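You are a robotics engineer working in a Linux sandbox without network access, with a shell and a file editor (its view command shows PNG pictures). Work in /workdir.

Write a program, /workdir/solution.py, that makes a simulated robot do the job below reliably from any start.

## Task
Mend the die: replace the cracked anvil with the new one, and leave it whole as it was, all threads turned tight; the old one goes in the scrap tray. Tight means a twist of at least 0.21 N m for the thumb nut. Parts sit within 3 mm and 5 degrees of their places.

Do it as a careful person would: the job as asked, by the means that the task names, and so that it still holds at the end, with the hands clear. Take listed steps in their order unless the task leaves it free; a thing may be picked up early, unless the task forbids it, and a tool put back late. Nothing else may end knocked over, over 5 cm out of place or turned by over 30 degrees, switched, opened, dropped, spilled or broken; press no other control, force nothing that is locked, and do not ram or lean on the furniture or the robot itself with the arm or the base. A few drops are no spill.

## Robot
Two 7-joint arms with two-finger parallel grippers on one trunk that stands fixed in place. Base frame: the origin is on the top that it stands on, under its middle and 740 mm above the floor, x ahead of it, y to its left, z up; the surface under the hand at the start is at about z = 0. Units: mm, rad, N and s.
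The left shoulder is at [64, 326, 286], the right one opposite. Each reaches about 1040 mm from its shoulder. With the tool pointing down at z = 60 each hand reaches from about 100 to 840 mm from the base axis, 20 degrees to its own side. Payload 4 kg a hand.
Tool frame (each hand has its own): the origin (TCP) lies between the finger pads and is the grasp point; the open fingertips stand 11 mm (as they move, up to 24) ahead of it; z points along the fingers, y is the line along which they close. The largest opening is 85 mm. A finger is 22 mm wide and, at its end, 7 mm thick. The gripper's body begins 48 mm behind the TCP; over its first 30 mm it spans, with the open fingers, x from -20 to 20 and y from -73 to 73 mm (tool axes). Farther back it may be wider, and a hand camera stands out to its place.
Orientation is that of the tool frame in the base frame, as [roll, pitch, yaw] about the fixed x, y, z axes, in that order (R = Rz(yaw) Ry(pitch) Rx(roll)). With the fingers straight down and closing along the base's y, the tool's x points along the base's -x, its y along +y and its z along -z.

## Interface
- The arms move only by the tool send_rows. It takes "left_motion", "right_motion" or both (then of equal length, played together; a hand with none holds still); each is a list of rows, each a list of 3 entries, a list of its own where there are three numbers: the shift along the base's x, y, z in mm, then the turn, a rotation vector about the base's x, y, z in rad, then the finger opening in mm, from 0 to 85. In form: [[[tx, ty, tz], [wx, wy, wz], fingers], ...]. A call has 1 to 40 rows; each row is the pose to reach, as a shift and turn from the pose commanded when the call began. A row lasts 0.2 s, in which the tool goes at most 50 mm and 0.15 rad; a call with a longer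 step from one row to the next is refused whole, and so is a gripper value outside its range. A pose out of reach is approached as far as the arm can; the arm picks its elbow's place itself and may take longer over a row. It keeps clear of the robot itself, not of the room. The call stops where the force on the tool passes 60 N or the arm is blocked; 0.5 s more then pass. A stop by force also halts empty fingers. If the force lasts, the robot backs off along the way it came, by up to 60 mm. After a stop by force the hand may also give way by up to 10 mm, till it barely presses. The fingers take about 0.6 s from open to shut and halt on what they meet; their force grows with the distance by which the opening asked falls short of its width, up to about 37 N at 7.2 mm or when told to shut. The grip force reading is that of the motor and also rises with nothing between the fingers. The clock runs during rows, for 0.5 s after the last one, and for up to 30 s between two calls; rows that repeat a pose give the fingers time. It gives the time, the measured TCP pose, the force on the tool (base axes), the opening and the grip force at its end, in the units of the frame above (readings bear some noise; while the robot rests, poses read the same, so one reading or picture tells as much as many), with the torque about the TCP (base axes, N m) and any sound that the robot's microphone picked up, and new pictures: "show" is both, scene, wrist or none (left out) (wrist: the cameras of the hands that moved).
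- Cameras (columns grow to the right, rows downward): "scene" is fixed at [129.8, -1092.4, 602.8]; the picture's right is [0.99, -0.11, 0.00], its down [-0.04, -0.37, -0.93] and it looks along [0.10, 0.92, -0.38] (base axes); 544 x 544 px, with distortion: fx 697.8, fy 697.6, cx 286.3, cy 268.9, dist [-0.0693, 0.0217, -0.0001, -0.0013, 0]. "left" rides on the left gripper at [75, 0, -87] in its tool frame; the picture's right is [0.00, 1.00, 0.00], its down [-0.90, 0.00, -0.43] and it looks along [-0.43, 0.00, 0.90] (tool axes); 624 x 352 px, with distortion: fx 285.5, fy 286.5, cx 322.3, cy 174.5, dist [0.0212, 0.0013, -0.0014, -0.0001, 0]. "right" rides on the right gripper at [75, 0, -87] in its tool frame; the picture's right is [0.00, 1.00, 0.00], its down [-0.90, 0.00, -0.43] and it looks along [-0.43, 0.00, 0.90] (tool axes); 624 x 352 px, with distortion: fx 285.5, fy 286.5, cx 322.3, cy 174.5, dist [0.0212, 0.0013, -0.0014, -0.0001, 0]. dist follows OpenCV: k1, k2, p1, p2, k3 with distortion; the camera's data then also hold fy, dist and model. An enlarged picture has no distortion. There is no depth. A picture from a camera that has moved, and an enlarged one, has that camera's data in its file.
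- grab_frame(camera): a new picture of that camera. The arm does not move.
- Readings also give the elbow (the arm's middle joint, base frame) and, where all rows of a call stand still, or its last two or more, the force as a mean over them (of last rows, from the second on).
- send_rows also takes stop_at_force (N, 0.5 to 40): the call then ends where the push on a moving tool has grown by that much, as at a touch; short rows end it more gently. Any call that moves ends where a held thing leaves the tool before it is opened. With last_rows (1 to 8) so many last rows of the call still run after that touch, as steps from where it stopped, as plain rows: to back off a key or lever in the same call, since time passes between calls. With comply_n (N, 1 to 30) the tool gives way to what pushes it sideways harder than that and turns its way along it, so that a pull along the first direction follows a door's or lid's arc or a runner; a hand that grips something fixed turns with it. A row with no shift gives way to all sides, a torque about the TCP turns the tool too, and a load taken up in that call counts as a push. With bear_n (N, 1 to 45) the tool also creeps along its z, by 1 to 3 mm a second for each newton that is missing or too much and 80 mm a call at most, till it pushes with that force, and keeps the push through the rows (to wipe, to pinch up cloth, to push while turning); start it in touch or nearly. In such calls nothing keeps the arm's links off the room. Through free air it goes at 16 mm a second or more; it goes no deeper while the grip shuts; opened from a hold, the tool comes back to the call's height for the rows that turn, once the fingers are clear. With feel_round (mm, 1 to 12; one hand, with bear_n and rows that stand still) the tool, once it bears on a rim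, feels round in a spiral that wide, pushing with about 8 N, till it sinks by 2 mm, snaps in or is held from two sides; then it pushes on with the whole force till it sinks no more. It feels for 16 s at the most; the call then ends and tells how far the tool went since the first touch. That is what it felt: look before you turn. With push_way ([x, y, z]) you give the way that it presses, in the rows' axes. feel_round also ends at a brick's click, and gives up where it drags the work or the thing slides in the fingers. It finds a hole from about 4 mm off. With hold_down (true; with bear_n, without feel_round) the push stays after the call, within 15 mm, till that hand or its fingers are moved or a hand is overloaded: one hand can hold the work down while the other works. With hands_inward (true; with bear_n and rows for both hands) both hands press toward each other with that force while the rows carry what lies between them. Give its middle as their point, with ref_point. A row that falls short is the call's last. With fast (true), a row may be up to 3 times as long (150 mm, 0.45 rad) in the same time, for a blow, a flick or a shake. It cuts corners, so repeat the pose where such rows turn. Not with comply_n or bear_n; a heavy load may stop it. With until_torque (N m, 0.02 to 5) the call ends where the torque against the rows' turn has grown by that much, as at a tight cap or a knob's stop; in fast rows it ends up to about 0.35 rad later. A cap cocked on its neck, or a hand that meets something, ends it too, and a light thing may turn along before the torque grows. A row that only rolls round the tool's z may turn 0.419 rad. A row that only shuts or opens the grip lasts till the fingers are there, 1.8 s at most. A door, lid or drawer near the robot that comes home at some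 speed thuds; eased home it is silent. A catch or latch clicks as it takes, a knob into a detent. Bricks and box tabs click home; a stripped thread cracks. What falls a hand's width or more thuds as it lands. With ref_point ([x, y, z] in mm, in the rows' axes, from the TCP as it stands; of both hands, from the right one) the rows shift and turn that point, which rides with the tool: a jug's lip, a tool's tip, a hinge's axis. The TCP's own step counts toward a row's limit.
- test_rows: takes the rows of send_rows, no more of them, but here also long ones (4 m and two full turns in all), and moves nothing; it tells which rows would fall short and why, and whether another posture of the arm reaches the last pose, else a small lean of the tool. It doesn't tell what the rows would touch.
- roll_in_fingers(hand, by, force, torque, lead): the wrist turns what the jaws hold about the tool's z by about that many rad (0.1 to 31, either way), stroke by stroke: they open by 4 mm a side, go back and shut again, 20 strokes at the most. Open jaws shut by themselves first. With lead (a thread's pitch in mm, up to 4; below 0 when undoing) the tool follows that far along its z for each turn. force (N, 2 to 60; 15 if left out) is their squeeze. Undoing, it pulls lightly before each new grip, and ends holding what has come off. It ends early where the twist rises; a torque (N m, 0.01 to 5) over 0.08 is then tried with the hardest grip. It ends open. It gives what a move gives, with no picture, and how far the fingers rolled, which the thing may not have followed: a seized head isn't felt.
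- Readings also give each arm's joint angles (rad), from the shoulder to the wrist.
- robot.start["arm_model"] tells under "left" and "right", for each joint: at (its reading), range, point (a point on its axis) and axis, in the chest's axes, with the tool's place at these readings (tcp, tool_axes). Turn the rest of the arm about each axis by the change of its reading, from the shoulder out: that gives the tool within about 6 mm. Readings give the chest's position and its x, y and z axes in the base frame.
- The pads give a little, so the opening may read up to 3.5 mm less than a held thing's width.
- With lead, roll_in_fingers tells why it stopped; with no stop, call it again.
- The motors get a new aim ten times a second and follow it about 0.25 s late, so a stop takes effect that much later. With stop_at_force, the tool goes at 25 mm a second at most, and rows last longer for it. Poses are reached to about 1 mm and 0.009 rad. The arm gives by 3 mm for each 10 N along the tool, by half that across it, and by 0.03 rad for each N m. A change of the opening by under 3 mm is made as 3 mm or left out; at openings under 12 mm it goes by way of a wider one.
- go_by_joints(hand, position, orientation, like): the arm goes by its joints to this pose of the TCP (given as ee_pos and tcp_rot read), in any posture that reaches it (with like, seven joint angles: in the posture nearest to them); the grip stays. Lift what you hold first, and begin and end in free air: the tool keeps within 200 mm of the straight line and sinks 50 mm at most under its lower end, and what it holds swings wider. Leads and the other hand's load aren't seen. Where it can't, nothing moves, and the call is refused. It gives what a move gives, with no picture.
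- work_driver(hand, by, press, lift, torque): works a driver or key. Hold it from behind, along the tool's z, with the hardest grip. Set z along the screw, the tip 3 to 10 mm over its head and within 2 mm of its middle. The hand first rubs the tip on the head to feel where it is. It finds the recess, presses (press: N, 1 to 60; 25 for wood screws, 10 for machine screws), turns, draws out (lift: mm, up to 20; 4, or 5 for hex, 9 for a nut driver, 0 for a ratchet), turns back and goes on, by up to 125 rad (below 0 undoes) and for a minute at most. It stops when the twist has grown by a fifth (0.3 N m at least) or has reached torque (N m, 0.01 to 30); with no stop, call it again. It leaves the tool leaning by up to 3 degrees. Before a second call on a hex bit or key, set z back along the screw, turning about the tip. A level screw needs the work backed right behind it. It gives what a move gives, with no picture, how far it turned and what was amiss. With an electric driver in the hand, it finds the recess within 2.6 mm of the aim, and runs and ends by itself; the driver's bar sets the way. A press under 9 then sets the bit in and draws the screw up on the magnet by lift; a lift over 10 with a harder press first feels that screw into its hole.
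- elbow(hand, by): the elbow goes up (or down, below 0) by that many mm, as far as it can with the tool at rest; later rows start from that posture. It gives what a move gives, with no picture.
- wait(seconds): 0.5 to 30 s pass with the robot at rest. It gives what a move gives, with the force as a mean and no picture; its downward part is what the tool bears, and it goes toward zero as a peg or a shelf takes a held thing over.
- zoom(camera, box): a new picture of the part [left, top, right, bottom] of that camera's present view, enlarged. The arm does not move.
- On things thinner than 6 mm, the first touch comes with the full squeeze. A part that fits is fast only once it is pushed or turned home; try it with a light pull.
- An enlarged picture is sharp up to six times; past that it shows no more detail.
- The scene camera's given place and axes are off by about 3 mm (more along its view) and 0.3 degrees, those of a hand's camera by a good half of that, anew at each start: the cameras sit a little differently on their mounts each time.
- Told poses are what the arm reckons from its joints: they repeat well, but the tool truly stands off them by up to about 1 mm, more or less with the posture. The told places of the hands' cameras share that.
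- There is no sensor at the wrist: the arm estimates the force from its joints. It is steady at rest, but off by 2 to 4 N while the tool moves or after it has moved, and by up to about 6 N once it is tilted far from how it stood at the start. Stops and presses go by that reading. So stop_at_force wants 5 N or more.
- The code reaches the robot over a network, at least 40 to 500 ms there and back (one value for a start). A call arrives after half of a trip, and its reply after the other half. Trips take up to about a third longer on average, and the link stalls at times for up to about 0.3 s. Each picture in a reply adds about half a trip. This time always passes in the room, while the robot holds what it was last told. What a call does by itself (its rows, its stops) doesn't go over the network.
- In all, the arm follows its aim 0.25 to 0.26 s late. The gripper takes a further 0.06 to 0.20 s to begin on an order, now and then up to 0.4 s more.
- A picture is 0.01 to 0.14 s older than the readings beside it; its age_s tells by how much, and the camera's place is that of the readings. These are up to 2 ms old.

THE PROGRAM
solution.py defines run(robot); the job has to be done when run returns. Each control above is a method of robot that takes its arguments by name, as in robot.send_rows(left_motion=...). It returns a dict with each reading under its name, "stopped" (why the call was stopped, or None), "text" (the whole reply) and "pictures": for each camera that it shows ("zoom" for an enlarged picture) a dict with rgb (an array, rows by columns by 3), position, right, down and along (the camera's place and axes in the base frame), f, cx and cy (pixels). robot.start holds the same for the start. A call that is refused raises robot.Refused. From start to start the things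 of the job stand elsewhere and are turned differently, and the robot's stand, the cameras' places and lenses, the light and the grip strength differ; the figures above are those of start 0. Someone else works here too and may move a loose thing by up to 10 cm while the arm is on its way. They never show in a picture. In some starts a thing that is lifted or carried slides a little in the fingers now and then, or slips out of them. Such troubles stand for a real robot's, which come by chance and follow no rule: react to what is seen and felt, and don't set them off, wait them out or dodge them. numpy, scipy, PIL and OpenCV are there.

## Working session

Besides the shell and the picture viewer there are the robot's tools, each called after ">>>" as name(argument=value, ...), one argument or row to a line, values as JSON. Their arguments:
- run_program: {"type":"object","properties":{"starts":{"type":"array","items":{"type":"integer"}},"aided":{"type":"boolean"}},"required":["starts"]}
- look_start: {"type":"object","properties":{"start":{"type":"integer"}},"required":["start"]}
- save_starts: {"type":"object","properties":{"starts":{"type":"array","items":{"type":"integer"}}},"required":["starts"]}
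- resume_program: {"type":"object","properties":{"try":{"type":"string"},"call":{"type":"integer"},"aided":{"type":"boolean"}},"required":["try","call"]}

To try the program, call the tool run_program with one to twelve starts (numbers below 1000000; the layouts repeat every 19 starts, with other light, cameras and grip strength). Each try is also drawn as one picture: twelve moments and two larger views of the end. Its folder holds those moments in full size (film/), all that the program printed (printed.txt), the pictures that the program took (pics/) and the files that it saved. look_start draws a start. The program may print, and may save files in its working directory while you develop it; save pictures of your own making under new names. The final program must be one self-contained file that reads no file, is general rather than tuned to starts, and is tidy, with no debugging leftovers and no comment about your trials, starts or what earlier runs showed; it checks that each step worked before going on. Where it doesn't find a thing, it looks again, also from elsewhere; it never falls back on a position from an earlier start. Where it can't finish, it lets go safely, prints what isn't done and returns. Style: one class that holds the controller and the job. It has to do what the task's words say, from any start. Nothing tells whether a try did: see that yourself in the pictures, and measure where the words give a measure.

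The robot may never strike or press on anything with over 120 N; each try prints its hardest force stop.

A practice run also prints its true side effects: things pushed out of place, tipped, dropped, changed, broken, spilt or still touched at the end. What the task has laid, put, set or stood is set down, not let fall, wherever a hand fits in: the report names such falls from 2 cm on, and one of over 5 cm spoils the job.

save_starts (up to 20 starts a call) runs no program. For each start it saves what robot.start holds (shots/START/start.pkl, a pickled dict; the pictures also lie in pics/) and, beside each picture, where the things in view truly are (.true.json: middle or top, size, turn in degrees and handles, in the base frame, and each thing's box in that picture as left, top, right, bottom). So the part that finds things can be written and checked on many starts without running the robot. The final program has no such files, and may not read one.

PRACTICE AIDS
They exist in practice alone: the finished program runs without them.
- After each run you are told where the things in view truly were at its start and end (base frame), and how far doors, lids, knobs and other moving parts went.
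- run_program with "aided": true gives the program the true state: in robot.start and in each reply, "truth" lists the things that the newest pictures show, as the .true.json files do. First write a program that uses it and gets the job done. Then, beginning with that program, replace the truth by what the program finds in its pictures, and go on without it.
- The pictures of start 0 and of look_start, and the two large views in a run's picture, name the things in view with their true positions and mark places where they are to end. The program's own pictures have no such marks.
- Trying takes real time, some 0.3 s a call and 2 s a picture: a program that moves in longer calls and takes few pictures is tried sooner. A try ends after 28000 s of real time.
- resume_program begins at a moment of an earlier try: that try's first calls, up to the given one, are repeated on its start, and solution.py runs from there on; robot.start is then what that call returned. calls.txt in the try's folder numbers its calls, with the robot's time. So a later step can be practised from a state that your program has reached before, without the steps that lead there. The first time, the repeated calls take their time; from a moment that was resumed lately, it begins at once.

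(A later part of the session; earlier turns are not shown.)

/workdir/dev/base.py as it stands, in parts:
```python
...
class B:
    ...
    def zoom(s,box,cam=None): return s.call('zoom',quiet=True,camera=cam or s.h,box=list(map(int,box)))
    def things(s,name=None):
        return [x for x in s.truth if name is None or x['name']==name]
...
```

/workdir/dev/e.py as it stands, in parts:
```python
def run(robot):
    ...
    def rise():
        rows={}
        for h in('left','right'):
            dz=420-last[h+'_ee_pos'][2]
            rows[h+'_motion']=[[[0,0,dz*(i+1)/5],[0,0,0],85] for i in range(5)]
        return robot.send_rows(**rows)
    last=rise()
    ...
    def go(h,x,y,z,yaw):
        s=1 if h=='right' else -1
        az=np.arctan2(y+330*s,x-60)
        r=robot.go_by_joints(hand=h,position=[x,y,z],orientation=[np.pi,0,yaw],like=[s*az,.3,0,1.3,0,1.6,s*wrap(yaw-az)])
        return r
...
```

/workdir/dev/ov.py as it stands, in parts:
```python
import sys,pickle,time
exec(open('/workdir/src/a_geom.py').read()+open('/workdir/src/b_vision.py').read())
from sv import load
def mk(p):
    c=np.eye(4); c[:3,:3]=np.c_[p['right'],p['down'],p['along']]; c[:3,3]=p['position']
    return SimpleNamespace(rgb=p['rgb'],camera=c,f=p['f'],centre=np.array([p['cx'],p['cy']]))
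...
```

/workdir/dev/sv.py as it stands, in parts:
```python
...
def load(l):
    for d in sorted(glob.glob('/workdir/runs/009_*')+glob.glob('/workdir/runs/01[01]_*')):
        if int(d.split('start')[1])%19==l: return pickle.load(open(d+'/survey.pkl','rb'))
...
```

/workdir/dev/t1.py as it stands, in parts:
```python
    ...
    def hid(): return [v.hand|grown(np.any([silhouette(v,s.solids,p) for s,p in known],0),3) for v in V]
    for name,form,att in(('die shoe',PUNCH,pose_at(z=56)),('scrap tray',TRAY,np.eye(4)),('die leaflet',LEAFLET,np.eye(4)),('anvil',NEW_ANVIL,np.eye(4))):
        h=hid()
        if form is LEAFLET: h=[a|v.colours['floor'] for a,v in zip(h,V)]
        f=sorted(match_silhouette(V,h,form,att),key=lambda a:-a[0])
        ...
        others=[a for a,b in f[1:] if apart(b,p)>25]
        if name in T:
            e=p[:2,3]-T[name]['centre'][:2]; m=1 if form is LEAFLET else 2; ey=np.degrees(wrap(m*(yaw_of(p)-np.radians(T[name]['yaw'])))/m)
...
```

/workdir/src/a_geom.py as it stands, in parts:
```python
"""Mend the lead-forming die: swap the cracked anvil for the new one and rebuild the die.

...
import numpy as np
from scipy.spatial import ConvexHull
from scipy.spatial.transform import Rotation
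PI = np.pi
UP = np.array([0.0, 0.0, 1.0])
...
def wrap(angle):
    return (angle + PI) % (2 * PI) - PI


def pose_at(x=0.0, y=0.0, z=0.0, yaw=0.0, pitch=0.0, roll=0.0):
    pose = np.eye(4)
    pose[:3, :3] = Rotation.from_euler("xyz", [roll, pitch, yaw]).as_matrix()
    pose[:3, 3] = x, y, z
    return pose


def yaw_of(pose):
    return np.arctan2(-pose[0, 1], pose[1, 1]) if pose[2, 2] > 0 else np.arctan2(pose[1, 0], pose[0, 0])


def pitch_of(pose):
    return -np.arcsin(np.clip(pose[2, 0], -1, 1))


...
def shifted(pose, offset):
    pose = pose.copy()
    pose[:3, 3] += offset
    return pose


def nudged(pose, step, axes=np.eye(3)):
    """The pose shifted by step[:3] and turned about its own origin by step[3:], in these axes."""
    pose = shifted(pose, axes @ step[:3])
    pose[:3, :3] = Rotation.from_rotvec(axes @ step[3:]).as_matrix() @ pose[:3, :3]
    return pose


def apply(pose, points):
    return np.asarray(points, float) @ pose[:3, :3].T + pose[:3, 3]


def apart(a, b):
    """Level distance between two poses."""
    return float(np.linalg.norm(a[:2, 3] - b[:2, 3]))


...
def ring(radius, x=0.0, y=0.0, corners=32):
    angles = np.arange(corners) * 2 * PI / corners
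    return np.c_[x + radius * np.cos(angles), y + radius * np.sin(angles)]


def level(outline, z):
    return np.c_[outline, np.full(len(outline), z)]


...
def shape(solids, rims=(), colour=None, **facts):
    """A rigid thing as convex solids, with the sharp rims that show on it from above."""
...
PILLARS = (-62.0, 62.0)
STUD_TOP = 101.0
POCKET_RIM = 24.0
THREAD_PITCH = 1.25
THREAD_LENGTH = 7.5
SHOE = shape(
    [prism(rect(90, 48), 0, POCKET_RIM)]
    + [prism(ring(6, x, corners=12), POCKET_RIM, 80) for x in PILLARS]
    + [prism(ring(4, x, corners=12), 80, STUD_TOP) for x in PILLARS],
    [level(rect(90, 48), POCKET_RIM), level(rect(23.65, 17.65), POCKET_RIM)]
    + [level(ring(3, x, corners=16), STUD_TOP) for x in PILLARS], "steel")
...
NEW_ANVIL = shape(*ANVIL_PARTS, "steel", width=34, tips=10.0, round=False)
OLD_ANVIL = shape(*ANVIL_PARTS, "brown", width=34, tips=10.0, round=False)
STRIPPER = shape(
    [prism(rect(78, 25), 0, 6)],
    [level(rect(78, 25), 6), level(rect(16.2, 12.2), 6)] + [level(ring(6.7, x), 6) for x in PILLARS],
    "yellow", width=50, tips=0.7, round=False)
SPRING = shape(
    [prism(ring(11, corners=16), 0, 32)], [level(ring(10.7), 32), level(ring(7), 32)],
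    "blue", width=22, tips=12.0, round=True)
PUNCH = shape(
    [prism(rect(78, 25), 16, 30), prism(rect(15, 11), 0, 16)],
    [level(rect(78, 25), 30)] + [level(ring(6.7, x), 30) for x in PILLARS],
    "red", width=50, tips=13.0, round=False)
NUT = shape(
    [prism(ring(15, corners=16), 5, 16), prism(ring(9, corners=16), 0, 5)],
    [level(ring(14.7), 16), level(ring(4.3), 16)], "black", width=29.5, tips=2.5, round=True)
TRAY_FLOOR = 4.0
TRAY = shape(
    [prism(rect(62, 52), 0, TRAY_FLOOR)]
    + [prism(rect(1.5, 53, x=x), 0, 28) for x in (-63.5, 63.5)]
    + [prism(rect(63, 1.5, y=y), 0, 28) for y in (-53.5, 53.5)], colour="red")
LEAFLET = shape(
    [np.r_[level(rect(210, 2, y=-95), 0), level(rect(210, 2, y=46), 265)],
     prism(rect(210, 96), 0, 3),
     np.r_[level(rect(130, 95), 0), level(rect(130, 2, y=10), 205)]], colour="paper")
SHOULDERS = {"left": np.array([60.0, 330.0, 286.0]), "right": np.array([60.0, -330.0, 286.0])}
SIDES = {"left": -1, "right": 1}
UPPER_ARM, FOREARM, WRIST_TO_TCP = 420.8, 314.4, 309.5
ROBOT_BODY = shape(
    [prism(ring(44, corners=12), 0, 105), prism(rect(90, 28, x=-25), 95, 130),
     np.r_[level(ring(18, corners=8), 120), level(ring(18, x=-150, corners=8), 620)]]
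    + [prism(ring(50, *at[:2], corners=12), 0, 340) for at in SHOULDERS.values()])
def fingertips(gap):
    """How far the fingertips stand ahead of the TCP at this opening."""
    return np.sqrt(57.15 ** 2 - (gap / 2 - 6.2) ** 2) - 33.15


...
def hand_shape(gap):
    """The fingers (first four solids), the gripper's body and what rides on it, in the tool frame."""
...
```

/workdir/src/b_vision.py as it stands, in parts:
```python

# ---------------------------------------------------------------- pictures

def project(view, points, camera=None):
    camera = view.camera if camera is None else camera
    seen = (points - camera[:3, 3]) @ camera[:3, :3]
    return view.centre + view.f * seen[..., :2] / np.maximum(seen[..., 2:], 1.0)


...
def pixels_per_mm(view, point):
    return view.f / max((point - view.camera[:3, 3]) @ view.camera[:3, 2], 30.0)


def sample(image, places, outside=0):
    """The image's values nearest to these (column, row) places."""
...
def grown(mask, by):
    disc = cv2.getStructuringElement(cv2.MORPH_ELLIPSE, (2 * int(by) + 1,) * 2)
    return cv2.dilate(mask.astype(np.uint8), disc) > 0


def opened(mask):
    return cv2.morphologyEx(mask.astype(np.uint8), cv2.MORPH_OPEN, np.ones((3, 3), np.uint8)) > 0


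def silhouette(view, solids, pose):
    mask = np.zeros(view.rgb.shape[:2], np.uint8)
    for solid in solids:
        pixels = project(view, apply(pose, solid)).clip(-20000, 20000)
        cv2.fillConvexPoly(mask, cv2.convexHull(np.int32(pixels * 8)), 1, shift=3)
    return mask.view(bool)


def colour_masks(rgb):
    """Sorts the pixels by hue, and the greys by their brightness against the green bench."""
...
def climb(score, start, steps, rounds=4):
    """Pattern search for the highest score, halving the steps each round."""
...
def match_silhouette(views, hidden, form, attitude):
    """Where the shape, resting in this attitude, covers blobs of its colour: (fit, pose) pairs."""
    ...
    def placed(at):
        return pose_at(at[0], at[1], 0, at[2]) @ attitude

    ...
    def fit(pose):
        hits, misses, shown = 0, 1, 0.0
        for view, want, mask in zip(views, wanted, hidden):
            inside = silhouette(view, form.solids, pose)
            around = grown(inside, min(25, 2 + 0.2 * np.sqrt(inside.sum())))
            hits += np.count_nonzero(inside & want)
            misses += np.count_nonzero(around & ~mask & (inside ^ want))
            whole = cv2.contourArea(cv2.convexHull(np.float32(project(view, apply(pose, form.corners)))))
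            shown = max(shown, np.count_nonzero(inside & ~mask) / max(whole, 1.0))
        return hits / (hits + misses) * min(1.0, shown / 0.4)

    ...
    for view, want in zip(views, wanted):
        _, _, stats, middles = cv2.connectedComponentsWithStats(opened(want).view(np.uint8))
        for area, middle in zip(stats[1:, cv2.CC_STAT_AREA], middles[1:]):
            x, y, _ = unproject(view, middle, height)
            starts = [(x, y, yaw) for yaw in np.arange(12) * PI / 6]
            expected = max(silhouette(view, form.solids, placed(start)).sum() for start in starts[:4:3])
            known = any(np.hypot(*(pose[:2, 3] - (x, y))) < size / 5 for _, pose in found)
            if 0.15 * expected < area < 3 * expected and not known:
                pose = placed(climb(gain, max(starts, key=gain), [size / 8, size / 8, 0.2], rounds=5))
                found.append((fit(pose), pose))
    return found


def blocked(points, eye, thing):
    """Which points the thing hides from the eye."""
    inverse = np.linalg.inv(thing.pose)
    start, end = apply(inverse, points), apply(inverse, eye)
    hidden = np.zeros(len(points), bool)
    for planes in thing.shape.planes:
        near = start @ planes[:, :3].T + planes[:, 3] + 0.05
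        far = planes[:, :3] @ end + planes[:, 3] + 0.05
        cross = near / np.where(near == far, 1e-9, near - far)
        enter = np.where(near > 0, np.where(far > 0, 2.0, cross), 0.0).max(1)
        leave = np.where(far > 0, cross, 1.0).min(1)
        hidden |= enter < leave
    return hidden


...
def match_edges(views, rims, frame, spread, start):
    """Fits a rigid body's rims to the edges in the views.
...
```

```bash
cd /workdir/src; python - <<'E'
s=open('b_vision.py').read()
s=s.replace("""                pose = placed(climb(gain, max(starts, key=gain), [size / 8, size / 8, 0.2], rounds=5))
                found.append((fit(pose), pose))
""","""                start = np.array(max(starts, key=gain))
                for turn in (0, PI / 2):
                    pose = placed(climb(gain, start + (0, 0, turn), [size / 8, size / 8, 0.2], rounds=5))
                    found.append((fit(pose), pose))
""")
open('b_vision.py','w').write(s)
s=open('../dev/t1.py').read()
s=s.replace("(('die shoe',PUNCH,pose_at(z=56)),('scrap tray',TRAY,np.eye(4)),","(('scrap tray',TRAY,np.eye(4)),('die shoe',PUNCH,pose_at(z=56)),").replace("if form is LEAFLET: h=","h=")
open('../dev/t1.py','w').write(s)
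E
cd ../dev; python t1.py
```

```text
0  tray 0.89/0.36 e4,0 |  shoe 0.70/0.00 e4,1 | aflet 0.96/0.00 e3,-1 | anvil 0.71/0.00 e8,-4 0.8s
1  tray 0.87/0.35 e1,2 |  shoe 0.70/0.00 e2,-0 | aflet 0.98/0.71 e0,0 | anvil 0.87/0.74 e2,1 1.4s
2  tray 0.89/0.37 @38,-152 |  shoe 0.72/0.00 e5,-2 | aflet 0.97/0.70 e1,-0 | anvil 0.81/0.75 e3,0 1.1s
3  tray 0.90/0.36 e4,-0 |  shoe 0.68/0.00 e3,1 | aflet 0.97/0.74 e3,1 | anvil 0.65/0.00 e2,-2 0.9s
4  tray 0.90/0.29 @155,-119 |  shoe 0.61/0.00 e5,1 | aflet 0.96/0.00 e5,0 | anvil 0.73/0.00 e5,9 1.0s
5  tray 0.90/0.37 e5,4 |  shoe 0.68/0.00 e10,-2 | aflet 0.94/0.61 e4,1 | anvil 0.77/0.59 e5,0 0.9s
6  tray 0.90/0.36 e5,0 |  shoe 0.69/0.00 e2,-0 | aflet 0.94/0.58 e4,0 | anvil 0.80/0.68 e5,-2 1.4s
7  tray 0.89/0.35 e3,1 |  shoe 0.69/0.00 e3,0 | aflet 0.98/0.74 e2,1 | anvil 0.86/0.75 e2,0 1.1s
8  tray 0.89/0.37 e5,-0 |  shoe 0.72/0.00 e5,0 | aflet 0.97/0.92 e3,0 | anvil 0.83/0.74 e3,-0 1.4s
9  tray 0.91/0.36 e4,1 |  shoe 0.69/0.00 e2,-1 | aflet 0.97/0.71 e3,1 | anvil 0.81/0.00 e2,0 0.9s
10  tray 0.87/0.38 e1,1 |  shoe 0.70/0.00 e2,0 | aflet 0.95/0.00 e7,0 | anvil 0.56/0.00 e0,-2 0.6s
11  tray 0.90/0.36 e2,-2 |  shoe 0.71/0.00 e0,0 | aflet 0.95/0.00 e4,-0 | anvil 0.82/0.66 e1,-3 1.3s
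12  tray 0.89/0.33 e2,0 |  shoe 0.67/0.00 e4,-0 | aflet 0.98/0.90 e3,0 | anvil 0.85/0.08 e2,-1 1.4s
13  tray 0.87/0.34 @949,-57 |  shoe 0.67/0.00 e4,-0 | aflet 0.96/0.58 e4,0 | anvil 0.79/0.21 e3,2 1.1s
14  tray 0.88/0.38 e2,1 |  shoe 0.69/0.00 e2,-1 | aflet 0.96/0.79 e1,0 | anvil 0.78/0.25 e3,0 1.2s
15  tray 0.89/0.35 e4,-2 |  shoe 0.69/0.00 e3,2 | aflet 0.95/0.70 e7,0 | anvil 0.82/0.80 e4,-1 0.9s
16  tray 0.90/0.37 @917,-161 |  shoe 0.72/0.00 e8,-0 | aflet 0.95/0.00 e1,0 | anvil 0.72/0.20 e7,5 1.3s
17  tray 0.86/0.35 @861,-135 |  shoe 0.70/0.00 e4,0 | aflet 0.75/0.52 e5,179 | anvil 0.74/0.00 e9,2 0.9s
18  tray 0.92/0.35 e5,-0 |  shoe 0.70/0.00 e3,-1 | aflet 0.97/0.55 e2,0 | anvil 0.80/0.16 e4,-2 1.0s
```

```bash
cd /workdir/src; sed -i 's/for turn in (0, PI \/ 2):/for turn in np.arange(4) * PI \/ 2:/' b_vision.py; cd ../dev; python - <<'E'
s=open('t1.py').read()
s=s.replace("        if name in T:","        if name=='anvil': out.append(str([(round(float(a),2),int(b[0,3]),int(b[1,3])) for a,b in f[1:] if apart(b,p)>25 and a>.4][::4]))\n        if name in T:")
open('t1.py','w').write(s)
E
python t1.py | cut -d'|' -f3-
```

```text
 aflet 0.96/0.70 e3,-1 | [] | anvil 0.71/0.00 e8,-4 1.5s
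 aflet 0.98/0.92 e0,0 | [(0.74, 809, -412), (0.43, 15, -72)] | anvil 0.87/0.74 e2,1 2.7s
 aflet 0.97/0.75 e1,-0 | [(0.75, 481, 646), (0.71, 480, 640), (0.63, 730, -4)] | anvil 0.81/0.75 e3,0 2.0s
 aflet 0.97/0.74 e3,1 | [] | anvil 0.65/0.00 e2,-2 1.8s
 aflet 0.96/0.00 e5,0 | [] | anvil 0.73/0.00 e5,9 1.8s
 aflet 0.94/0.61 e4,1 | [(0.59, 772, -387)] | anvil 0.77/0.59 e5,0 1.7s
 aflet 0.94/0.58 e4,0 | [(0.68, -165, 172), (0.52, 328, -355)] | anvil 0.80/0.68 e5,-2 2.6s
 aflet 0.98/0.92 e2,1 | [(0.75, 802, -403)] | anvil 0.86/0.75 e2,0 2.2s
 aflet 0.97/0.92 e3,0 | [(0.74, 802, -400)] | anvil 0.83/0.74 e3,-0 2.7s
 aflet 0.97/0.71 e3,1 | [] | anvil 0.81/0.00 e2,0 1.8s
 aflet 0.95/0.00 e7,1 | [] | anvil 0.56/0.00 e0,-2 1.2s
 aflet 0.95/0.40 e4,-0 | [(0.66, 1155, -331)] | anvil 0.82/0.66 e1,-3 2.2s
 aflet 0.99/0.90 e3,-0 | [] | anvil 0.85/0.08 e2,-1 2.7s
 aflet 0.96/0.58 e4,0 | [] | anvil 0.79/0.19 e3,2 2.2s
 aflet 0.96/0.89 e1,1 | [] | anvil 0.78/0.23 e3,0 2.4s
 aflet 0.95/0.92 e7,0 | [(0.8, 802, -417)] | anvil 0.82/0.80 e4,-1 1.7s
 aflet 0.95/0.00 e1,0 | [] | anvil 0.72/0.20 e7,5 2.5s
 aflet 0.97/0.60 e5,-1 | [] | anvil 0.74/0.00 e9,2 1.6s
 aflet 0.97/0.55 e2,0 | [] | anvil 0.80/0.16 e4,-2 2.0s
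```

```bash
cd /workdir/src; python - <<'E'
s=open('b_vision.py').read()
s=s.replace("""            shown = max(shown, np.count_nonzero(inside & ~mask) / max(whole, 1.0))
        return hits / (hits + misses) * min(1.0, shown / 0.4)""","""            shown += np.count_nonzero(inside & ~mask) / max(whole, 1.0)
        return hits / (hits + misses) * min(1.0, shown / (0.35 * min(len(views), 4)))""")
open('b_vision.py','w').write(s)
E
cat > c_arm.py <<'E'


# ---------------------------------------------------------------- arms and the map of the bench

TWIST_LIMIT = 2.7
STROKE_LIMIT = 2.6
CELL = 4.0
MAP_CORNER = np.array([-400.0, -1000.0])
MAP_PLACES = np.stack(np.meshgrid(np.arange(450), np.arange(500)), axis=-1) * CELL + MAP_CORNER


def cells(points):
    return (points[..., :2] - MAP_CORNER) / CELL


def polar(hand, tool):
    """Bearing and distance of a tool pose from the shoulder, its twist from the bearing, and its lean."""
    x, y = tool[:2, 3] - SHOULDERS[hand][:2]
    bearing = np.arctan2(y, x)
    return np.array([bearing, np.hypot(x, y), wrap(yaw_of(tool) - bearing), pitch_of(tool)])


def from_polar(hand, bearing, distance, twist, lean, z=0.0):
    x, y = SHOULDERS[hand][:2] + distance * np.array([np.cos(bearing), np.sin(bearing)])
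    return pose_at(x, y, z, bearing + twist, lean, PI)


def effort(hand, tool):
    """How awkward a tool pose is for the arm; infinite where it is out of reach."""
    span = tool[:3, 3] - WRIST_TO_TCP * tool[:3, 2] - SHOULDERS[hand]
    stretch = np.linalg.norm(span)
    bearing, _, twist, lean = polar(hand, tool)
    if not 262 < stretch < 726 or abs(twist) > TWIST_LIMIT + 0.1 or abs(bearing) > 2.6:
        return np.inf
    at_wrist = np.arccos((FOREARM ** 2 + stretch ** 2 - UPPER_ARM ** 2) / (2 * FOREARM * stretch))
    slope = np.arcsin(span[2] / stretch) - at_wrist
    forearm = np.r_[np.cos(slope) * span[:2] / np.linalg.norm(span[:2]), np.sin(slope)]
    if forearm @ tool[:3, 2] < np.cos(2.0):
        return np.inf
    return (max(0, stretch - 620) + max(0, 340 - stretch)) / 50 + 5 * abs(lean) + 0.1 * abs(twist)


def taut(heights):
    """The heights of a string pulled tight over these."""
    held = []
    for k, height in enumerate(heights):
        while len(held) > 1 and ((heights[held[-1]] - heights[held[-2]]) * (k - held[-2])
                                 <= (height - heights[held[-2]]) * (held[-1] - held[-2])):
            held.pop()
        held.append(k)
    return np.interp(range(len(heights)), held, heights[held])


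def between(a, b):
    """The shift and turn, in base axes, that lead from one pose to another."""
    return np.r_[b[:3, 3] - a[:3, 3], Rotation.from_matrix(b[:3, :3] @ a[:3, :3].T).as_rotvec()]


def as_rows(start, poses, opening):
    """Rows for the robot that lead through the poses, with the turn carried on past half a circle."""
    rows, last = [], np.zeros(3)
    for pose in poses:
        step = between(start, pose)
        turn = step[3:]
        other_way = turn * (1 - 2 * PI / max(np.linalg.norm(turn), 1e-9))
        last = min(turn, other_way, key=lambda way: np.linalg.norm(way - last)) if last @ last > 4 else turn
        rows.append([step[:3].tolist(), last.tolist(), float(opening)])
    return rows
E
cat > d_class.py <<'E'


def thing(name, form, seat=None):
    """Something on the bench; seat is where it belongs in the frame of the die's shoe."""
    return SimpleNamespace(name=name, shape=form, pose=None, seat=seat, on_die=False, undisturbed=False)


class DieMender:
    """Drives the arms, keeps track of the things on the bench and does the job."""

    def __init__(self, robot):
        self.robot = robot
        self.reading = robot.start
        self.hand = "right"
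        self.aims = {hand: self.tool(hand) for hand in SIDES}
        self.openings = dict.fromkeys(SIDES, 85)
        self.mount_errors = {}
        self.held = self.grip = None
        self.free = np.zeros(MAP_PLACES.shape[:2], bool)
        self.clutter = np.zeros(MAP_PLACES.shape[:2], np.float32)

        self.body = thing("robot", ROBOT_BODY)
        self.body.pose = np.eye(4)
        self.shoe = thing("die", SHOE)
        self.tray = thing("scrap tray", TRAY)
        self.leaflet = thing("leaflet", LEAFLET)
        self.old_anvil = thing("cracked anvil", OLD_ANVIL, pose_at(z=16))
        self.new_anvil = thing("new anvil", NEW_ANVIL, pose_at(z=16))
        self.stripper = thing("stripper plate", STRIPPER, pose_at(z=34))
        self.punch = thing("punch plate", PUNCH, pose_at(z=56))
        self.springs = [thing(f"spring {k}", SPRING, pose_at(x, z=40)) for k, x in enumerate(PILLARS, 1)]
        self.nuts = [thing(f"thumb nut {k}", NUT, pose_at(x, z=86)) for k, x in enumerate(PILLARS, 1)]
        self.stack = [self.stripper, *self.springs, self.punch, *self.nuts]
        for part in (self.old_anvil, *self.stack):
            part.on_die = part.undisturbed = True
        self.things = [self.body, self.shoe, self.tray, self.leaflet, self.old_anvil, self.new_anvil, *self.stack]

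    # ------------------------------------------------------------ controller

    @property
    def aim(self):
        """The pose last commanded to the working hand."""
        return self.aims[self.hand]

    @property
    def gap(self):
        return self.reading[f"{self.hand}_finger_gap"]

    def tool(self, hand=None):
        """The measured pose of a hand."""
        hand = hand or self.hand
        return pose_at(*self.reading[f"{hand}_ee_pos"], *self.reading[f"{hand}_tcp_rot"][::-1])

    def command(self, control, ends_at=None, **arguments):
        """Runs a control of the robot and returns why it stopped early, if it did."""
        self.reading = getattr(self.robot, control)(**arguments)
        stopped = self.reading["stopped"]
        self.aims[self.hand] = self.tool() if stopped or ends_at is None else ends_at
        if self.held:
            self.held.pose = self.tool() @ self.grip
            if self.gap < self.held.shape.width - 8:
                part, self.held = self.held, None
                part.last_seen, part.pose = part.pose[:3, 3], None
                raise RuntimeError(f"the {part.name} slipped out of the fingers")
        return stopped

    def follow(self, waypoints, pace=35.0, **options):
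        """Moves through the waypoints by at most pace mm a row; returns why it stopped, if it did."""
        poses = [self.aim]
        for waypoint in waypoints:
            start, step = poses[-1], between(poses[-1], waypoint)
            count = int(max(np.linalg.norm(step[:3]) / pace, np.linalg.norm(step[3:]) / 0.125)) + 1
            poses += [nudged(start, step * k / count) for k in range(1, count + 1)]
        for first in range(1, len(poses), 40):
            batch = poses[first:first + 40]
            rows = as_rows(self.aim, batch, self.openings[self.hand])
            stopped = self.command("send_rows", batch[-1], **{f"{self.hand}_motion": rows}, **options)
            if stopped:
                return stopped
        return None

    def slide(self, height, limit, pace=5.0):
        """Goes straight up or down by this much, stopping where the push grows by limit."""
        return self.follow([shifted(self.aim, height * UP)], pace, stop_at_force=limit)

    def set_fingers(self, opening):
        self.openings[self.hand] = opening
        self.follow([self.aim])

    def creep_to(self, goal):
        """Comes down onto the goal in short steps, each making up for the error of the last."""
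        bias = np.zeros(6)
        for height in (10, 7, 4.5, 2, 0):
            wanted = shifted(goal, height * UP)
            self.follow([nudged(wanted, bias)], pace=12)
            bias += between(self.tool(), wanted).clip(-1.5, 1.5)

    def twist(self):
        """The tool's twist from the arm's bearing, on the side of the circle where the wrist is wound."""
        joint = SIDES[self.hand] * self.reading[f"{self.hand}_joint angles"][6]
        return joint + wrap(polar(self.hand, self.aim)[2] - joint)

    def roll_to(self, twist, lead=0.0):
        """Rolls the upright tool to this twist, following a thread of this pitch; returns the angle."""
        angle = twist - self.twist()
        step = np.r_[lead * angle / (2 * PI) * UP, -angle * self.aim[:3, 2]]
        count = int(abs(angle) / 0.4) + 1
        rows = [[(step[:3] * k / count).tolist(), (step[3:] * k / count).tolist(), self.openings[self.hand]]
                for k in range(1, count + 1)]
        stopped = self.command("send_rows", nudged(self.aim, step), **{f"{self.hand}_motion": rows})
        if stopped:
            raise RuntimeError(f"the wrist was stopped: {stopped}")
        return angle

    # ------------------------------------------------------------ getting about

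    def placed_things(self, ignore=()):
        return [item for item in self.things
                if item.pose is not None and item is not self.held and item not in ignore]

    def die_things(self):
        return [self.shoe] + [item for item in self.things if item.on_die]

    def relief(self, margin, ignore=()):
        """Map of how high things stand, each widened by the margin."""
        heights = self.clutter.copy()
        for item in self.placed_things(ignore):
            points = apply(item.pose, item.shape.cloud)
            col, row = np.rint(cells(points)).astype(int).clip(0, np.array(heights.shape[::-1]) - 1).T
            np.maximum.at(heights, (row, col), points[:, 2].astype(np.float32))
        return cv2.dilate(heights, cv2.getStructuringElement(cv2.MORPH_ELLIPSE, (2 * round(margin / CELL) + 1,) * 2))

    def hand_cloud(self, opening=None):
        """Points all over the working hand and what it holds, in the tool frame."""
        cloud = hand_shape(round(self.gap if opening is None else opening)).cloud
        return np.r_[cloud, apply(self.grip, self.held.shape.cloud)] if self.held else cloud

    @staticmethod
    def headroom(tool, cloud, relief):
        points = apply(tool, cloud)
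        return np.min(points[:, 2] - sample(relief, cells(points)))

    def route(self, goal, bulge, cloud, relief):
        """Poses that swing round the shoulder to the goal, lifted over what stands in the way."""
        start, end = polar(self.hand, self.aim), polar(self.hand, goal)
        start[2] = self.twist()
        change = end - start
        count = int(max((apart(self.aim, goal) + 2 * abs(bulge)) / 25,
                        np.hypot(change[0] + change[2], change[3]) / 0.11)) + 1
        track = np.linspace(start, end, count + 1)
        track[:, 1] += bulge * np.sin(np.linspace(0, PI, count + 1))
        poses = [from_polar(self.hand, *point) for point in track]
        lowest = maximum_filter1d([-self.headroom(pose, cloud, relief) for pose in poses], 3)
        lowest[[0, -1]] = np.maximum(lowest[[0, -1]], [self.aim[2, 3], goal[2, 3]])
        return [shifted(pose, height * UP) for pose, height in zip(poses, taut(lowest))]

    def travel(self, goal, opening=None):
        """Goes through free air to the goal, or as low over it as is clear; tells if there was a way."""
        if opening is not None and not self.held:
            self.openings[self.hand] = opening
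        cloud = np.r_[self.hand_cloud(), self.hand_cloud(opening)]
        relief = np.maximum(self.relief(12) + 10, 35)
        routes = []
        for bulge in (0, -60, 60, -130, 130, -220, 220) if apart(self.aim, goal) > 60 else (0,):
            poses = self.route(goal, bulge, cloud, relief)
            if all(effort(self.hand, pose) < np.inf for pose in poses[2:] + poses[-1:]):
                routes.append((max(pose[2, 3] for pose in poses) + abs(bulge) / 2, poses))
        for _, poses in sorted(routes, key=lambda entry: entry[0]):
            rows = as_rows(self.aim, poses[:-1:max(3, len(poses) // 12)] + poses[-1:], self.gap)
            if "fall short" not in self.robot.test_rows(**{f"{self.hand}_motion": rows})["text"]:
                stopped = self.follow(poses + poses[-1:])
                if stopped:
                    raise RuntimeError(f"the arm was stopped on its way: {stopped}")
                return True
        return False

    def go_over(self, goal, height, opening=None):
        if not self.travel(shifted(goal, height * UP), opening):
            raise RuntimeError("no clear way for the arm")

    def withdraw(self):
        """Takes the working hand up and out to its own side."""
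        for distance in (390, 330, 450):
            if self.travel(from_polar(self.hand, -0.5 * SIDES[self.hand], distance, 0, 0, 440), 85):
                return
        raise RuntimeError("no clear way for the arm")

    def use(self, hand):
        """Makes this the working hand, with the other one out of its way."""
        if hand != self.hand:
            self.withdraw()
            self.hand = hand
        if hand not in self.mount_errors:
            self.calibrate()

    # ------------------------------------------------------------ looking

    @staticmethod
    def as_view(picture):
        camera = np.eye(4)
        camera[:3] = np.array([picture[key] for key in ("right", "down", "along", "position")]).T
        return SimpleNamespace(rgb=picture["rgb"], camera=camera, f=picture["f"],
                               centre=np.array([picture["cx"], picture["cy"]]))

    def look(self, item=None):
        """A picture from the working hand, enlarged on the item if one is given."""
        lens = self.as_view(self.robot.start["pictures"][self.hand])
        frame = np.array(lens.rgb.shape[1::-1])
        low, high = np.zeros(2), frame
        if item:
            pixels = project(lens, apply(item.pose, item.shape.corners), self.tool() @ CAMERA_IN_TOOL)
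            low, high = (pixels.min(0) - 25).clip(0, frame), (pixels.max(0) + 25).clip(0, frame)
            size = frame * np.clip(max((high - low) / frame), 0.33, 1.0)
            low = ((low + high - size) / 2).clip(0, frame - size)
            high = low + size
        box = [int(value) for value in (*low, *high)]
        view = self.as_view(self.robot.zoom(camera=self.hand, box=box)["pictures"]["zoom"])
        view.camera = nudged(view.camera, self.mount_errors.get(self.hand, np.zeros(6)), view.camera[:3, :3])
        view.fine = view.rgb.astype(np.float32)
        view.colours = colour_masks(view.rgb)
        border = 1.8 * pixels_per_mm(view, self.tool()[:3, 3])
        view.fingers = grown(silhouette(view, hand_shape(round(self.gap)).solids[:4], self.tool()), border)
        view.covered = view.fingers.copy()
        if self.held:
            view.covered |= grown(silhouette(view, self.held.shape.solids, self.held.pose), border)
        return view

    def peer(self, point, distance, twist, lean=0.0, aside=0.0):
        """Points the camera at a place from about this distance, twist and lean; tells if it could."""
        bearing = polar(self.hand, pose_at(*point, roll=PI))[0]
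        cloud, relief = self.hand_cloud(), np.maximum(self.relief(12) + 10, 35)
        options = []
        for turn, tip, farther, side, ahead in itertools.product(
                (0, -0.4, 0.4, -0.9, 0.9, -1.6, 1.6), (0, -0.25, 0.25, -0.55, 0.55), (0, -25, 50),
                {aside, -aside}, (0, -40, 40)):
            target = apply(CAMERA_IN_TOOL, [side, ahead, distance + farther])
            tool = pose_at(*point, bearing + twist + turn, lean + tip, PI) @ pose_at(*-target)
            cost = effort(self.hand, tool) / 4 + abs(turn) + 4 * abs(tip) + abs(farther) / 40 + abs(ahead) / 60
            if cost < np.inf:
                options.append((cost, tool))
        options.sort(key=lambda option: option[0])
        clear = (tool for _, tool in options if self.headroom(tool, cloud, relief) > -15)
        return any(self.travel(tool) for tool in itertools.islice(clear, 8))

    def hidden_in(self, view, ignore=()):
        """The pixels that show the hand or known things."""
        known = np.zeros_like(view.covered)
        for item in self.placed_things(ignore):
            known |= silhouette(view, item.shape.solids, item.pose)
        return view.covered | grown(known, 3)

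    def spot(self, form, views, near, attitudes=(np.eye(4),), ignore=()):
        """The pose in which a shape best explains a patch of its colour in the views, or None."""
        hidden = [self.hidden_in(view, ignore) | view.colours["floor"] for view in views]
        found = [(fit - np.linalg.norm(pose[:2, 3] - near[:2]) / 2500, pose) for attitude in attitudes
                 for fit, pose in match_silhouette(views, hidden, form, attitude) if fit > 0.45]
        return max(found, key=lambda entry: entry[0])[1] if found else None

    def measure(self, views, items, spread, axes=np.eye(3)):
        """Corrects the pose of the items, as one body, from their edges; tells if they matched.

        spread is the likely error along and about the axes, and may go on with that of the camera.
        """
        points = np.concatenate([apply(item.pose, item.shape.rim_points) for item in items])
        ways = np.concatenate([item.shape.rim_ways @ item.pose[:3, :3].T for item in items])
        frame = pose_at(*points.mean(0))
        frame[:3, :3] = axes
        spread = np.pad(np.array(spread, float), (0, 12 - len(spread)))

        def motion(state):
            return nudged(frame, state[:6], axes) @ np.linalg.inv(frame)

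        def attempt(state):
            moved, rims = apply(motion(state), points), []
            for view in views:
                mask = view.fingers if items[0] is self.held else view.covered
                shows = ~sample(np.pad(mask[4:-4, 4:-4], 4, constant_values=True), project(view, moved), True)
                for item in self.placed_things(items):
                    shows &= ~blocked(moved, view.camera[:3, 3], item.shape, item.pose)
                for item in items:
                    shows &= ~blocked(moved, view.camera[:3, 3], item.shape, motion(state) @ item.pose)
                rims.append((points[shows], ways[shows]))
            if min(len(rim) for rim, _ in rims) < 20:
                return state, 0.0
            return match_edges(views, rims, frame, spread, state)

        stride = np.r_[np.full(3, 5.0), np.full(3, 7 / np.linalg.norm(points - points.mean(0), axis=1).max())]
        counts = np.floor(2 * spread[:6] / stride).astype(int)
        starts = sorted(itertools.product(*(range(-n, n + 1) for n in counts)), key=np.linalg.norm)
        state, match = np.zeros(12), 0.0
        for start in starts[:80]:
            state, match = max((state, match), attempt(np.r_[start * stride, np.zeros(6)]), key=lambda r: r[1])
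            if match > 0.85:
                break
        state, match = attempt(state)
        self.last_match = match, state
        if match < 0.55:
            return False
        for item in self.die_things() if items[0] is self.shoe else items:
            item.pose = motion(state) @ item.pose
        if spread[6:].any():
            self.mount_errors[self.hand] = state[6:]
        return True

    def measure_die(self, views, spread=(3, 3, 0.3, 0, 0, 0.02)):
        return self.measure(views, [self.shoe] + [item for item in self.things if item.undisturbed], spread)

    def measure_grip(self):
        """Finds how the held part sits between the fingers."""
        part = self.held
        if not self.measure([self.look(part)], [part], (4, 0.4, 4, 0, 0.12, 0), self.tool()[:3, :3]):
            raise RuntimeError(f"the {part.name} can't be made out between the fingers")
        self.grip = np.linalg.inv(self.tool()) @ part.pose

    def place_die(self, pose):
        self.shoe.pose = pose
        for part in self.die_things()[1:]:
            part.pose = pose @ part.seat

    def calibrate(self):
        """Finds how the camera sits on the working hand from views of the die from all sides."""
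        views = []
        for twist in np.array([2.3, 0.8, -0.8, -2.3]) * (1 if self.twist() > 0 else -1):
            if self.peer(apply(self.shoe.pose, [0, 0, 55]), 220, twist):
                views.append(self.look(self.shoe))
                if not self.measure_die(views[-1:], (6, 6, 1.5, 0, 0, 0.04)):
                    self.search(self.shoe)
                    raise RuntimeError("the die was not where it had been")
        if len(views) < 2 or not self.measure_die(views, (3, 3, 0.6, 0, 0, 0.02, 2, 2, 2, 0.004, 0.004, 0.004)):
            raise RuntimeError("the views of the die don't agree")

    def map_bench(self, views):
        """Notes where the bench is bare, and how high the unknown things on it may stand."""
        def seen(height, masks):
            places = level(MAP_PLACES.reshape(-1, 2), height)
            return np.any([sample(mask, project(view, places)) for view, mask in zip(views, masks)],
                          axis=0).reshape(self.free.shape)

        other = [opened(~view.colours["bench"] & ~self.hidden_in(view)) for view in views]
        green = [view.colours["bench"] & ~view.covered for view in views]
        bare = seen(0, green)
        taken = seen(0, other) & ~bare
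        self.free = (self.free | bare) & ~taken
        if len(views) > 1:
            self.clutter[:] = 0
            taken = opened(taken & ~seen(0, [view.colours["floor"] & mask for view, mask in zip(views, other)]))
            for height in (20, 50, 100):
                self.clutter[taken] = height
                taken &= ~seen(height, green)

    def overview(self):
        """Pictures of the whole bench from both hands, held high."""
        views = []
        for self.hand in SIDES:
            self.follow([shifted(self.aim, max(0, 420 - self.aim[2, 3]) * UP)])
        for self.hand in sorted(SIDES, key=lambda hand: SIDES[hand] * self.tool(hand)[1, 3]):
            side = SIDES[self.hand]
            tool = pose_at(450, -300 * side, 460, -side * PI / 2, 0, PI)
            bearing, _, twist, _ = polar(self.hand, tool)
            self.command("go_by_joints", hand=self.hand, position=tool[:3, 3].tolist(),
                         orientation=[PI, 0, -side * PI / 2],
                         like=[side * bearing, 0.3, 0, 1.3, 0, 1.6, side * twist])
        for self.hand in SIDES:
            for shift in (250, -250):
                views.append(self.look())
                self.follow([shifted(self.aim, [0, shift * SIDES[self.hand], 0])])
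        return views

    def survey(self):
        """Finds the tray, the die, the leaflet and the new anvil, and maps the bench."""
        views = self.overview()
        middle = np.array([400.0, 0.0])
        self.tray.pose = self.spot(TRAY, views, middle)
        plate = self.spot(PUNCH, views, middle, [self.punch.seat])
        if plate is None:
            raise RuntimeError("the die is not to be seen")
        self.place_die(plate @ np.linalg.inv(self.punch.seat))
        self.leaflet.pose = self.spot(LEAFLET, views, middle)
        self.new_anvil.pose = self.spot(NEW_ANVIL, views, plate[:2, 3])
        self.map_bench(views)
        first = min(SIDES, key=lambda hand: sum(
            min(effort(hand, self.grasp_pose(nut, polar(hand, nut.pose)[0])), 9) for nut in self.nuts))
        self.hand, = set(SIDES) - {first}
        self.withdraw()
        self.hand = first

    def search(self, item):
        """Looks for a thing that is not where it was, in a widening round."""
        near = item.pose[:3, 3] if item.pose is not None else getattr(item, "last_seen", self.shoe.pose[:3, 3])
        views = []
        for offset, distance, twist in ((0, 380, -0.8), (0, 380, 0.8), (0, 520, -1.6), (0, 520, 1.6)):
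            if self.peer(np.r_[near[:2], 0], distance, twist):
                views.append(self.look())
            if len(views) < 2:
                continue
            pose = self.spot(item.shape, views, near, ignore=self.die_things() if item is self.shoe else [item])
            if pose is not None:
                if item is self.shoe:
                    self.place_die(pose)
                item.pose = pose
                return
        raise RuntimeError(f"the {item.name} is not to be found")

    def examine(self, item, tool):
        """Checks from close by, with the hand turned as in this pose, that a thing is in its place."""
        _, _, twist, lean = polar(self.hand, tool)
        top = apply(item.pose, [0, 0, item.shape.height])
        if not self.peer(top, 175 if item.shape.round else 190, twist, lean):
            raise RuntimeError(f"no way to look at the {item.name}")
        before = item.pose
        if item.on_die:
            matched = self.measure_die([self.look(self.shoe)])
        else:
            matched = self.measure([self.look(item)], [item], (5, 5, 0.3, 0, 0, 0 if item.shape.round else 0.1))
        if not matched:
            self.search(self.shoe if item.on_die else item)
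        return matched and apart(before, item.pose) < 15

    # ------------------------------------------------------------ choosing poses

    @staticmethod
    def grasp_pose(part, yaw, lean=0.0):
        """The tool pose that has the ends of the pads on the sides of the part."""
        height = part.shape.tips + 11 * abs(np.sin(lean)) + 8 * np.cos(lean)
        pads = pose_at(*apply(part.pose, [0, 0, height]), yaw, lean, PI)
        return pads @ pose_at(z=8 - fingertips(part.shape.width))

    def cheapest(self, options, cloud, relief):
        """Of (cost, tool pose) pairs, the cheapest that the arm reaches and that is clear."""
        for cost, tool in sorted((option for option in options if option[0] < np.inf), key=lambda o: o[0]):
            if self.headroom(tool, cloud, relief) > -1:
                return cost, tool
        return np.inf, None

    def over_seat(self, part, hand, grip):
        """The best tool pose, and its cost, for putting a part that is held thus on its seat."""
        turns = np.arange(16) * PI / 8 if part.shape.round else (0, PI)
        options = []
        for turn in turns:
            tool = self.shoe.pose @ part.seat @ pose_at(yaw=turn) @ np.linalg.inv(grip)
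            flipped = turn > 0 and part in (self.stripper, self.punch)
            lifted = shifted(tool, (self.guided_length(part) + 15) * UP)
            options.append((max(effort(hand, tool), effort(hand, lifted)) + 4 * flipped, tool))
        return self.cheapest(options, hand_shape(round(part.shape.width) + 16).cloud,
                             self.relief(8, self.die_things() + [part]))

    def over_tray(self, part, hand, grip):
        """The best tool pose, and its cost, for setting a part that is held thus down in the tray."""
        options = []
        for turn, lean, along in itertools.product(np.arange(16) * PI / 8, np.arange(-6, 7) * 0.15, (0, -15, 15)):
            tool = pose_at(yaw=yaw_of(self.tray.pose) + turn, pitch=lean, roll=PI)
            corners = apply(tool @ grip, part.shape.corners)
            place = self.tray.pose[:3, 3] + along * np.array([np.cos(yaw_of(tool)), np.sin(yaw_of(tool)), 0])
            tool[:3, 3] = place - (tool @ grip)[:3, 3]
            tool[2, 3] = TRAY_FLOOR - corners[:, 2].min()
            options.append((max(effort(hand, tool), effort(hand, shifted(tool, 45 * UP))) + abs(along) / 20, tool))
        cloud = np.r_[hand_shape(part.shape.width + 12).cloud, apply(grip, part.shape.cloud)]
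        return self.cheapest(options, cloud, self.relief(8, [part]))

    def guided_length(self, part):
        """How far the part slides along the pillars, or into the pocket, on its way to its seat."""
        if part in (self.old_anvil, self.new_anvil):
            return POCKET_RIM - part.seat[2, 3]
        return STUD_TOP - part.seat[2, 3] - (16 if part is self.punch else 0)

    def choose_grasp(self, part, onward):
        """The hand and tool pose to take a part with, and whether it can go on to its end that way."""
        relief = self.relief(8, self.die_things() if part.on_die else [part])
        cloud = hand_shape(round(part.shape.width) + 16).cloud
        yaws = yaw_of(part.pose) + (np.arange(12) * PI / 6 if part.shape.round else np.array([0, PI]))
        leans = [0] if part.on_die else np.arange(-5, 6) * 0.15
        lift = self.guided_length(part) + 15 if part.on_die else 45
        options = []
        for hand, yaw, lean in itertools.product(SIDES, yaws, leans):
            tool = self.grasp_pose(part, yaw, lean)
            cost = max(effort(hand, tool), effort(hand, shifted(tool, lift * UP))) + 2.5 * (hand != self.hand)
            if cost < np.inf and self.headroom(tool, cloud, relief) > -1:
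                options.append((cost + 0.05 * abs(polar(hand, tool)[2] - self.twist()), hand, tool, lean))
        if not options:
            raise RuntimeError(f"no hand can get at the {part.name}")
        options.sort(key=lambda option: option[0])
        best = options[0][0] + 6, *options[0][1:3], False
        for cost, hand, tool, lean in options:
            if lean == 0 and cost < best[0]:
                further = onward(part, hand, np.linalg.inv(tool) @ part.pose)[0] if onward else 0
                best = min(best, (cost + further / 2, hand, tool, True), key=lambda choice: choice[0])
        return best[1:]

    def free_spots(self, part, goal):
        """Tool poses that set the held part on bare bench, within the goal's reach, best first."""
        bare = self.free & (self.relief(0) == 0)
        if self.new_anvil is not part and self.new_anvil.pose is not None:
            bare &= np.linalg.norm(MAP_PLACES - self.new_anvil.pose[:2, 3], axis=-1) > 55
        bare = cv2.medianBlur(bare.view(np.uint8), 3)
        room = cv2.distanceTransform(bare, cv2.DIST_L2, 5) * CELL
        half_x, half_y, _ = part.shape.corners.max(0)
        places = MAP_PLACES[::3, ::3].reshape(-1, 2)
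        fitter = min(SIDES, key=lambda hand: abs(polar(hand, goal)[1] - 450)) if goal is not None else self.hand
        strain = sum(np.maximum(0, np.abs(np.linalg.norm(places - SHOULDERS[hand][:2], axis=1) - 470) - 140)
                     for hand in {self.hand, fitter})
        cost = np.linalg.norm(places - self.shoe.pose[:2, 3], axis=1) + 3 * strain
        options = []
        for turn in np.arange(-3, 5) * PI / 4:
            yaw = yaw_of(part.pose) + turn
            spine = np.outer(np.linspace(-1, 1, 5) * (half_x - half_y), [np.cos(yaw), np.sin(yaw)])
            fits = sample(room, cells(places[:, None] + spine)).min(1) > half_y + 30
            options += [(price + 20 * abs(turn), x, y, yaw) for price, (x, y) in zip(cost[fits], places[fits])]
        cloud, relief = hand_shape(round(part.shape.width) + 16).cloud, self.relief(16)
        for _, x, y, yaw in sorted(options)[:4000]:
            pose = pose_at(x, y, 0, yaw)
            tool = pose @ np.linalg.inv(self.grip)
            if (max(effort(self.hand, tool), effort(self.hand, shifted(tool, 45 * UP))) < np.inf
                    and abs(polar(self.hand, tool)[2]) < 2.4 and self.headroom(tool, cloud, relief) > -4):
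                yield pose

    # ------------------------------------------------------------ handling parts

    def close_on(self, part):
        self.set_fingers(0)
        if abs(self.gap + 1 - part.shape.width) > 4:
            raise RuntimeError(f"the fingers did not close on the {part.name}")

    def reach_for(self, part, tool):
        """Brings the open fingers down around a part."""
        self.go_over(tool, 30, part.shape.width + 16)
        if self.follow([tool], 5, stop_at_force=10) and self.tool()[2, 3] > tool[2, 3] + 3:
            raise RuntimeError(f"the fingers met something on the way down to the {part.name}")

    def pick(self, part, onward=None):
        """Takes a part off the bench or the die; tells if the grip suits what is to follow."""
        if part.pose is None:
            self.search(part)
        hand, tool, direct = self.choose_grasp(part, onward)
        self.use(hand)
        grip = np.linalg.inv(tool) @ part.pose
        self.openings[hand] = part.shape.width + 16
        if not self.examine(part, tool):
            raise RuntimeError(f"the {part.name} was not where it had been")
        threaded = part.on_die and part.shape is NUT
        if threaded:
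            self.unscrew(part)
        else:
            self.reach_for(part, part.pose @ np.linalg.inv(grip))
            self.close_on(part)
            grip[[0, 2], 3] = (np.linalg.inv(self.tool()) @ part.pose)[[0, 2], 3]
        lift = self.guided_length(part) + 6 if part.on_die else 15
        self.held, self.grip = part, grip
        part.on_die = part.undisturbed = False
        if self.slide(lift, 30):
            raise RuntimeError(f"the {part.name} sticks")
        return direct

    def let_go(self, extra=16):
        part, self.held = self.held, None
        self.set_fingers(part.shape.width + extra)
        self.slide(30, 15)
        return part

    def set_down(self, tool):
        """Lowers the held part until it stands, which should be near this tool pose."""
        self.follow([shifted(tool, 7 * UP)], 5, stop_at_force=8)
        for _ in range(3):
            touched = self.slide(tool[2, 3] - 5 - self.aim[2, 3], 6, pace=2)
            if self.tool()[2, 3] < tool[2, 3] + 3:
                break
        if not touched or self.tool()[2, 3] > tool[2, 3] + 3:
            raise RuntimeError(f"the {self.held.name} did not touch down where expected")

    def put_aside(self, goal=None):
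        """Stands the held part on a bare spot of the bench."""
        part = self.held
        for _ in range(4):
            pose = next(self.free_spots(part, goal), None)
            if pose is None:
                break
            if not self.travel(shifted(pose @ np.linalg.inv(self.grip), 50 * UP)):
                self.free &= np.linalg.norm(MAP_PLACES - pose[:2, 3], axis=-1) > 30
                continue
            self.map_bench([self.look()])
            if not sample(self.free, cells(apply(pose, part.shape.cloud))).all():
                continue
            self.measure_grip()
            self.set_down(pose @ np.linalg.inv(self.grip))
            self.let_go()
            part.pose = pose
            self.examine(part, self.aim)
            return
        raise RuntimeError(f"no free spot for the {part.name}")

    def fetch(self, part, onward, goal):
        """Gets a part into a hand that can take it to its goal, by way of the bench if need be."""
        for _ in range(3):
            if self.held is None:
                direct = self.pick(part, onward)
            else:
                direct = onward(part, self.hand, self.grip)[1] is not None
            if direct:
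                return
            self.put_aside(goal)
        raise RuntimeError(f"the {part.name} can't be brought within reach")

    def grip_nut(self, nut, twist, height=0.0):
        """Brings the open fingers down around a nut that stands this high over its seat."""
        tool = shifted(self.grasp_pose(nut, polar(self.hand, nut.pose)[0] + twist), height * UP)
        self.reach_for(nut, tool)

    def unscrew(self, nut):
        """Turns a nut off its stud, stroke by stroke, and ends holding it."""
        self.grip_nut(nut, -STROKE_LIMIT)
        turned = 0.0
        for _ in range(12):
            self.close_on(nut)
            turned += self.roll_to(STROKE_LIMIT, THREAD_PITCH)
            if turned > 2 * PI * (THREAD_LENGTH / THREAD_PITCH + 0.4):
                before = self.tool()[2, 3]
                self.slide(4, 12, pace=1)
                if self.tool()[2, 3] > before + 2.5:
                    return
                self.follow([shifted(self.aim, (before - self.aim[2, 3]) * UP)], 2)
            self.set_fingers(40)
            self.roll_to(-STROKE_LIMIT)
        raise RuntimeError(f"the {nut.name} does not come off")

    def sits(self, part, height=0.0):
        """Looks whether a part sits this high over its seat, and notes where exactly it is."""
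        _, _, twist, lean = polar(self.hand, self.aim)
        wanted = shifted(self.shoe.pose @ part.seat, height * UP)
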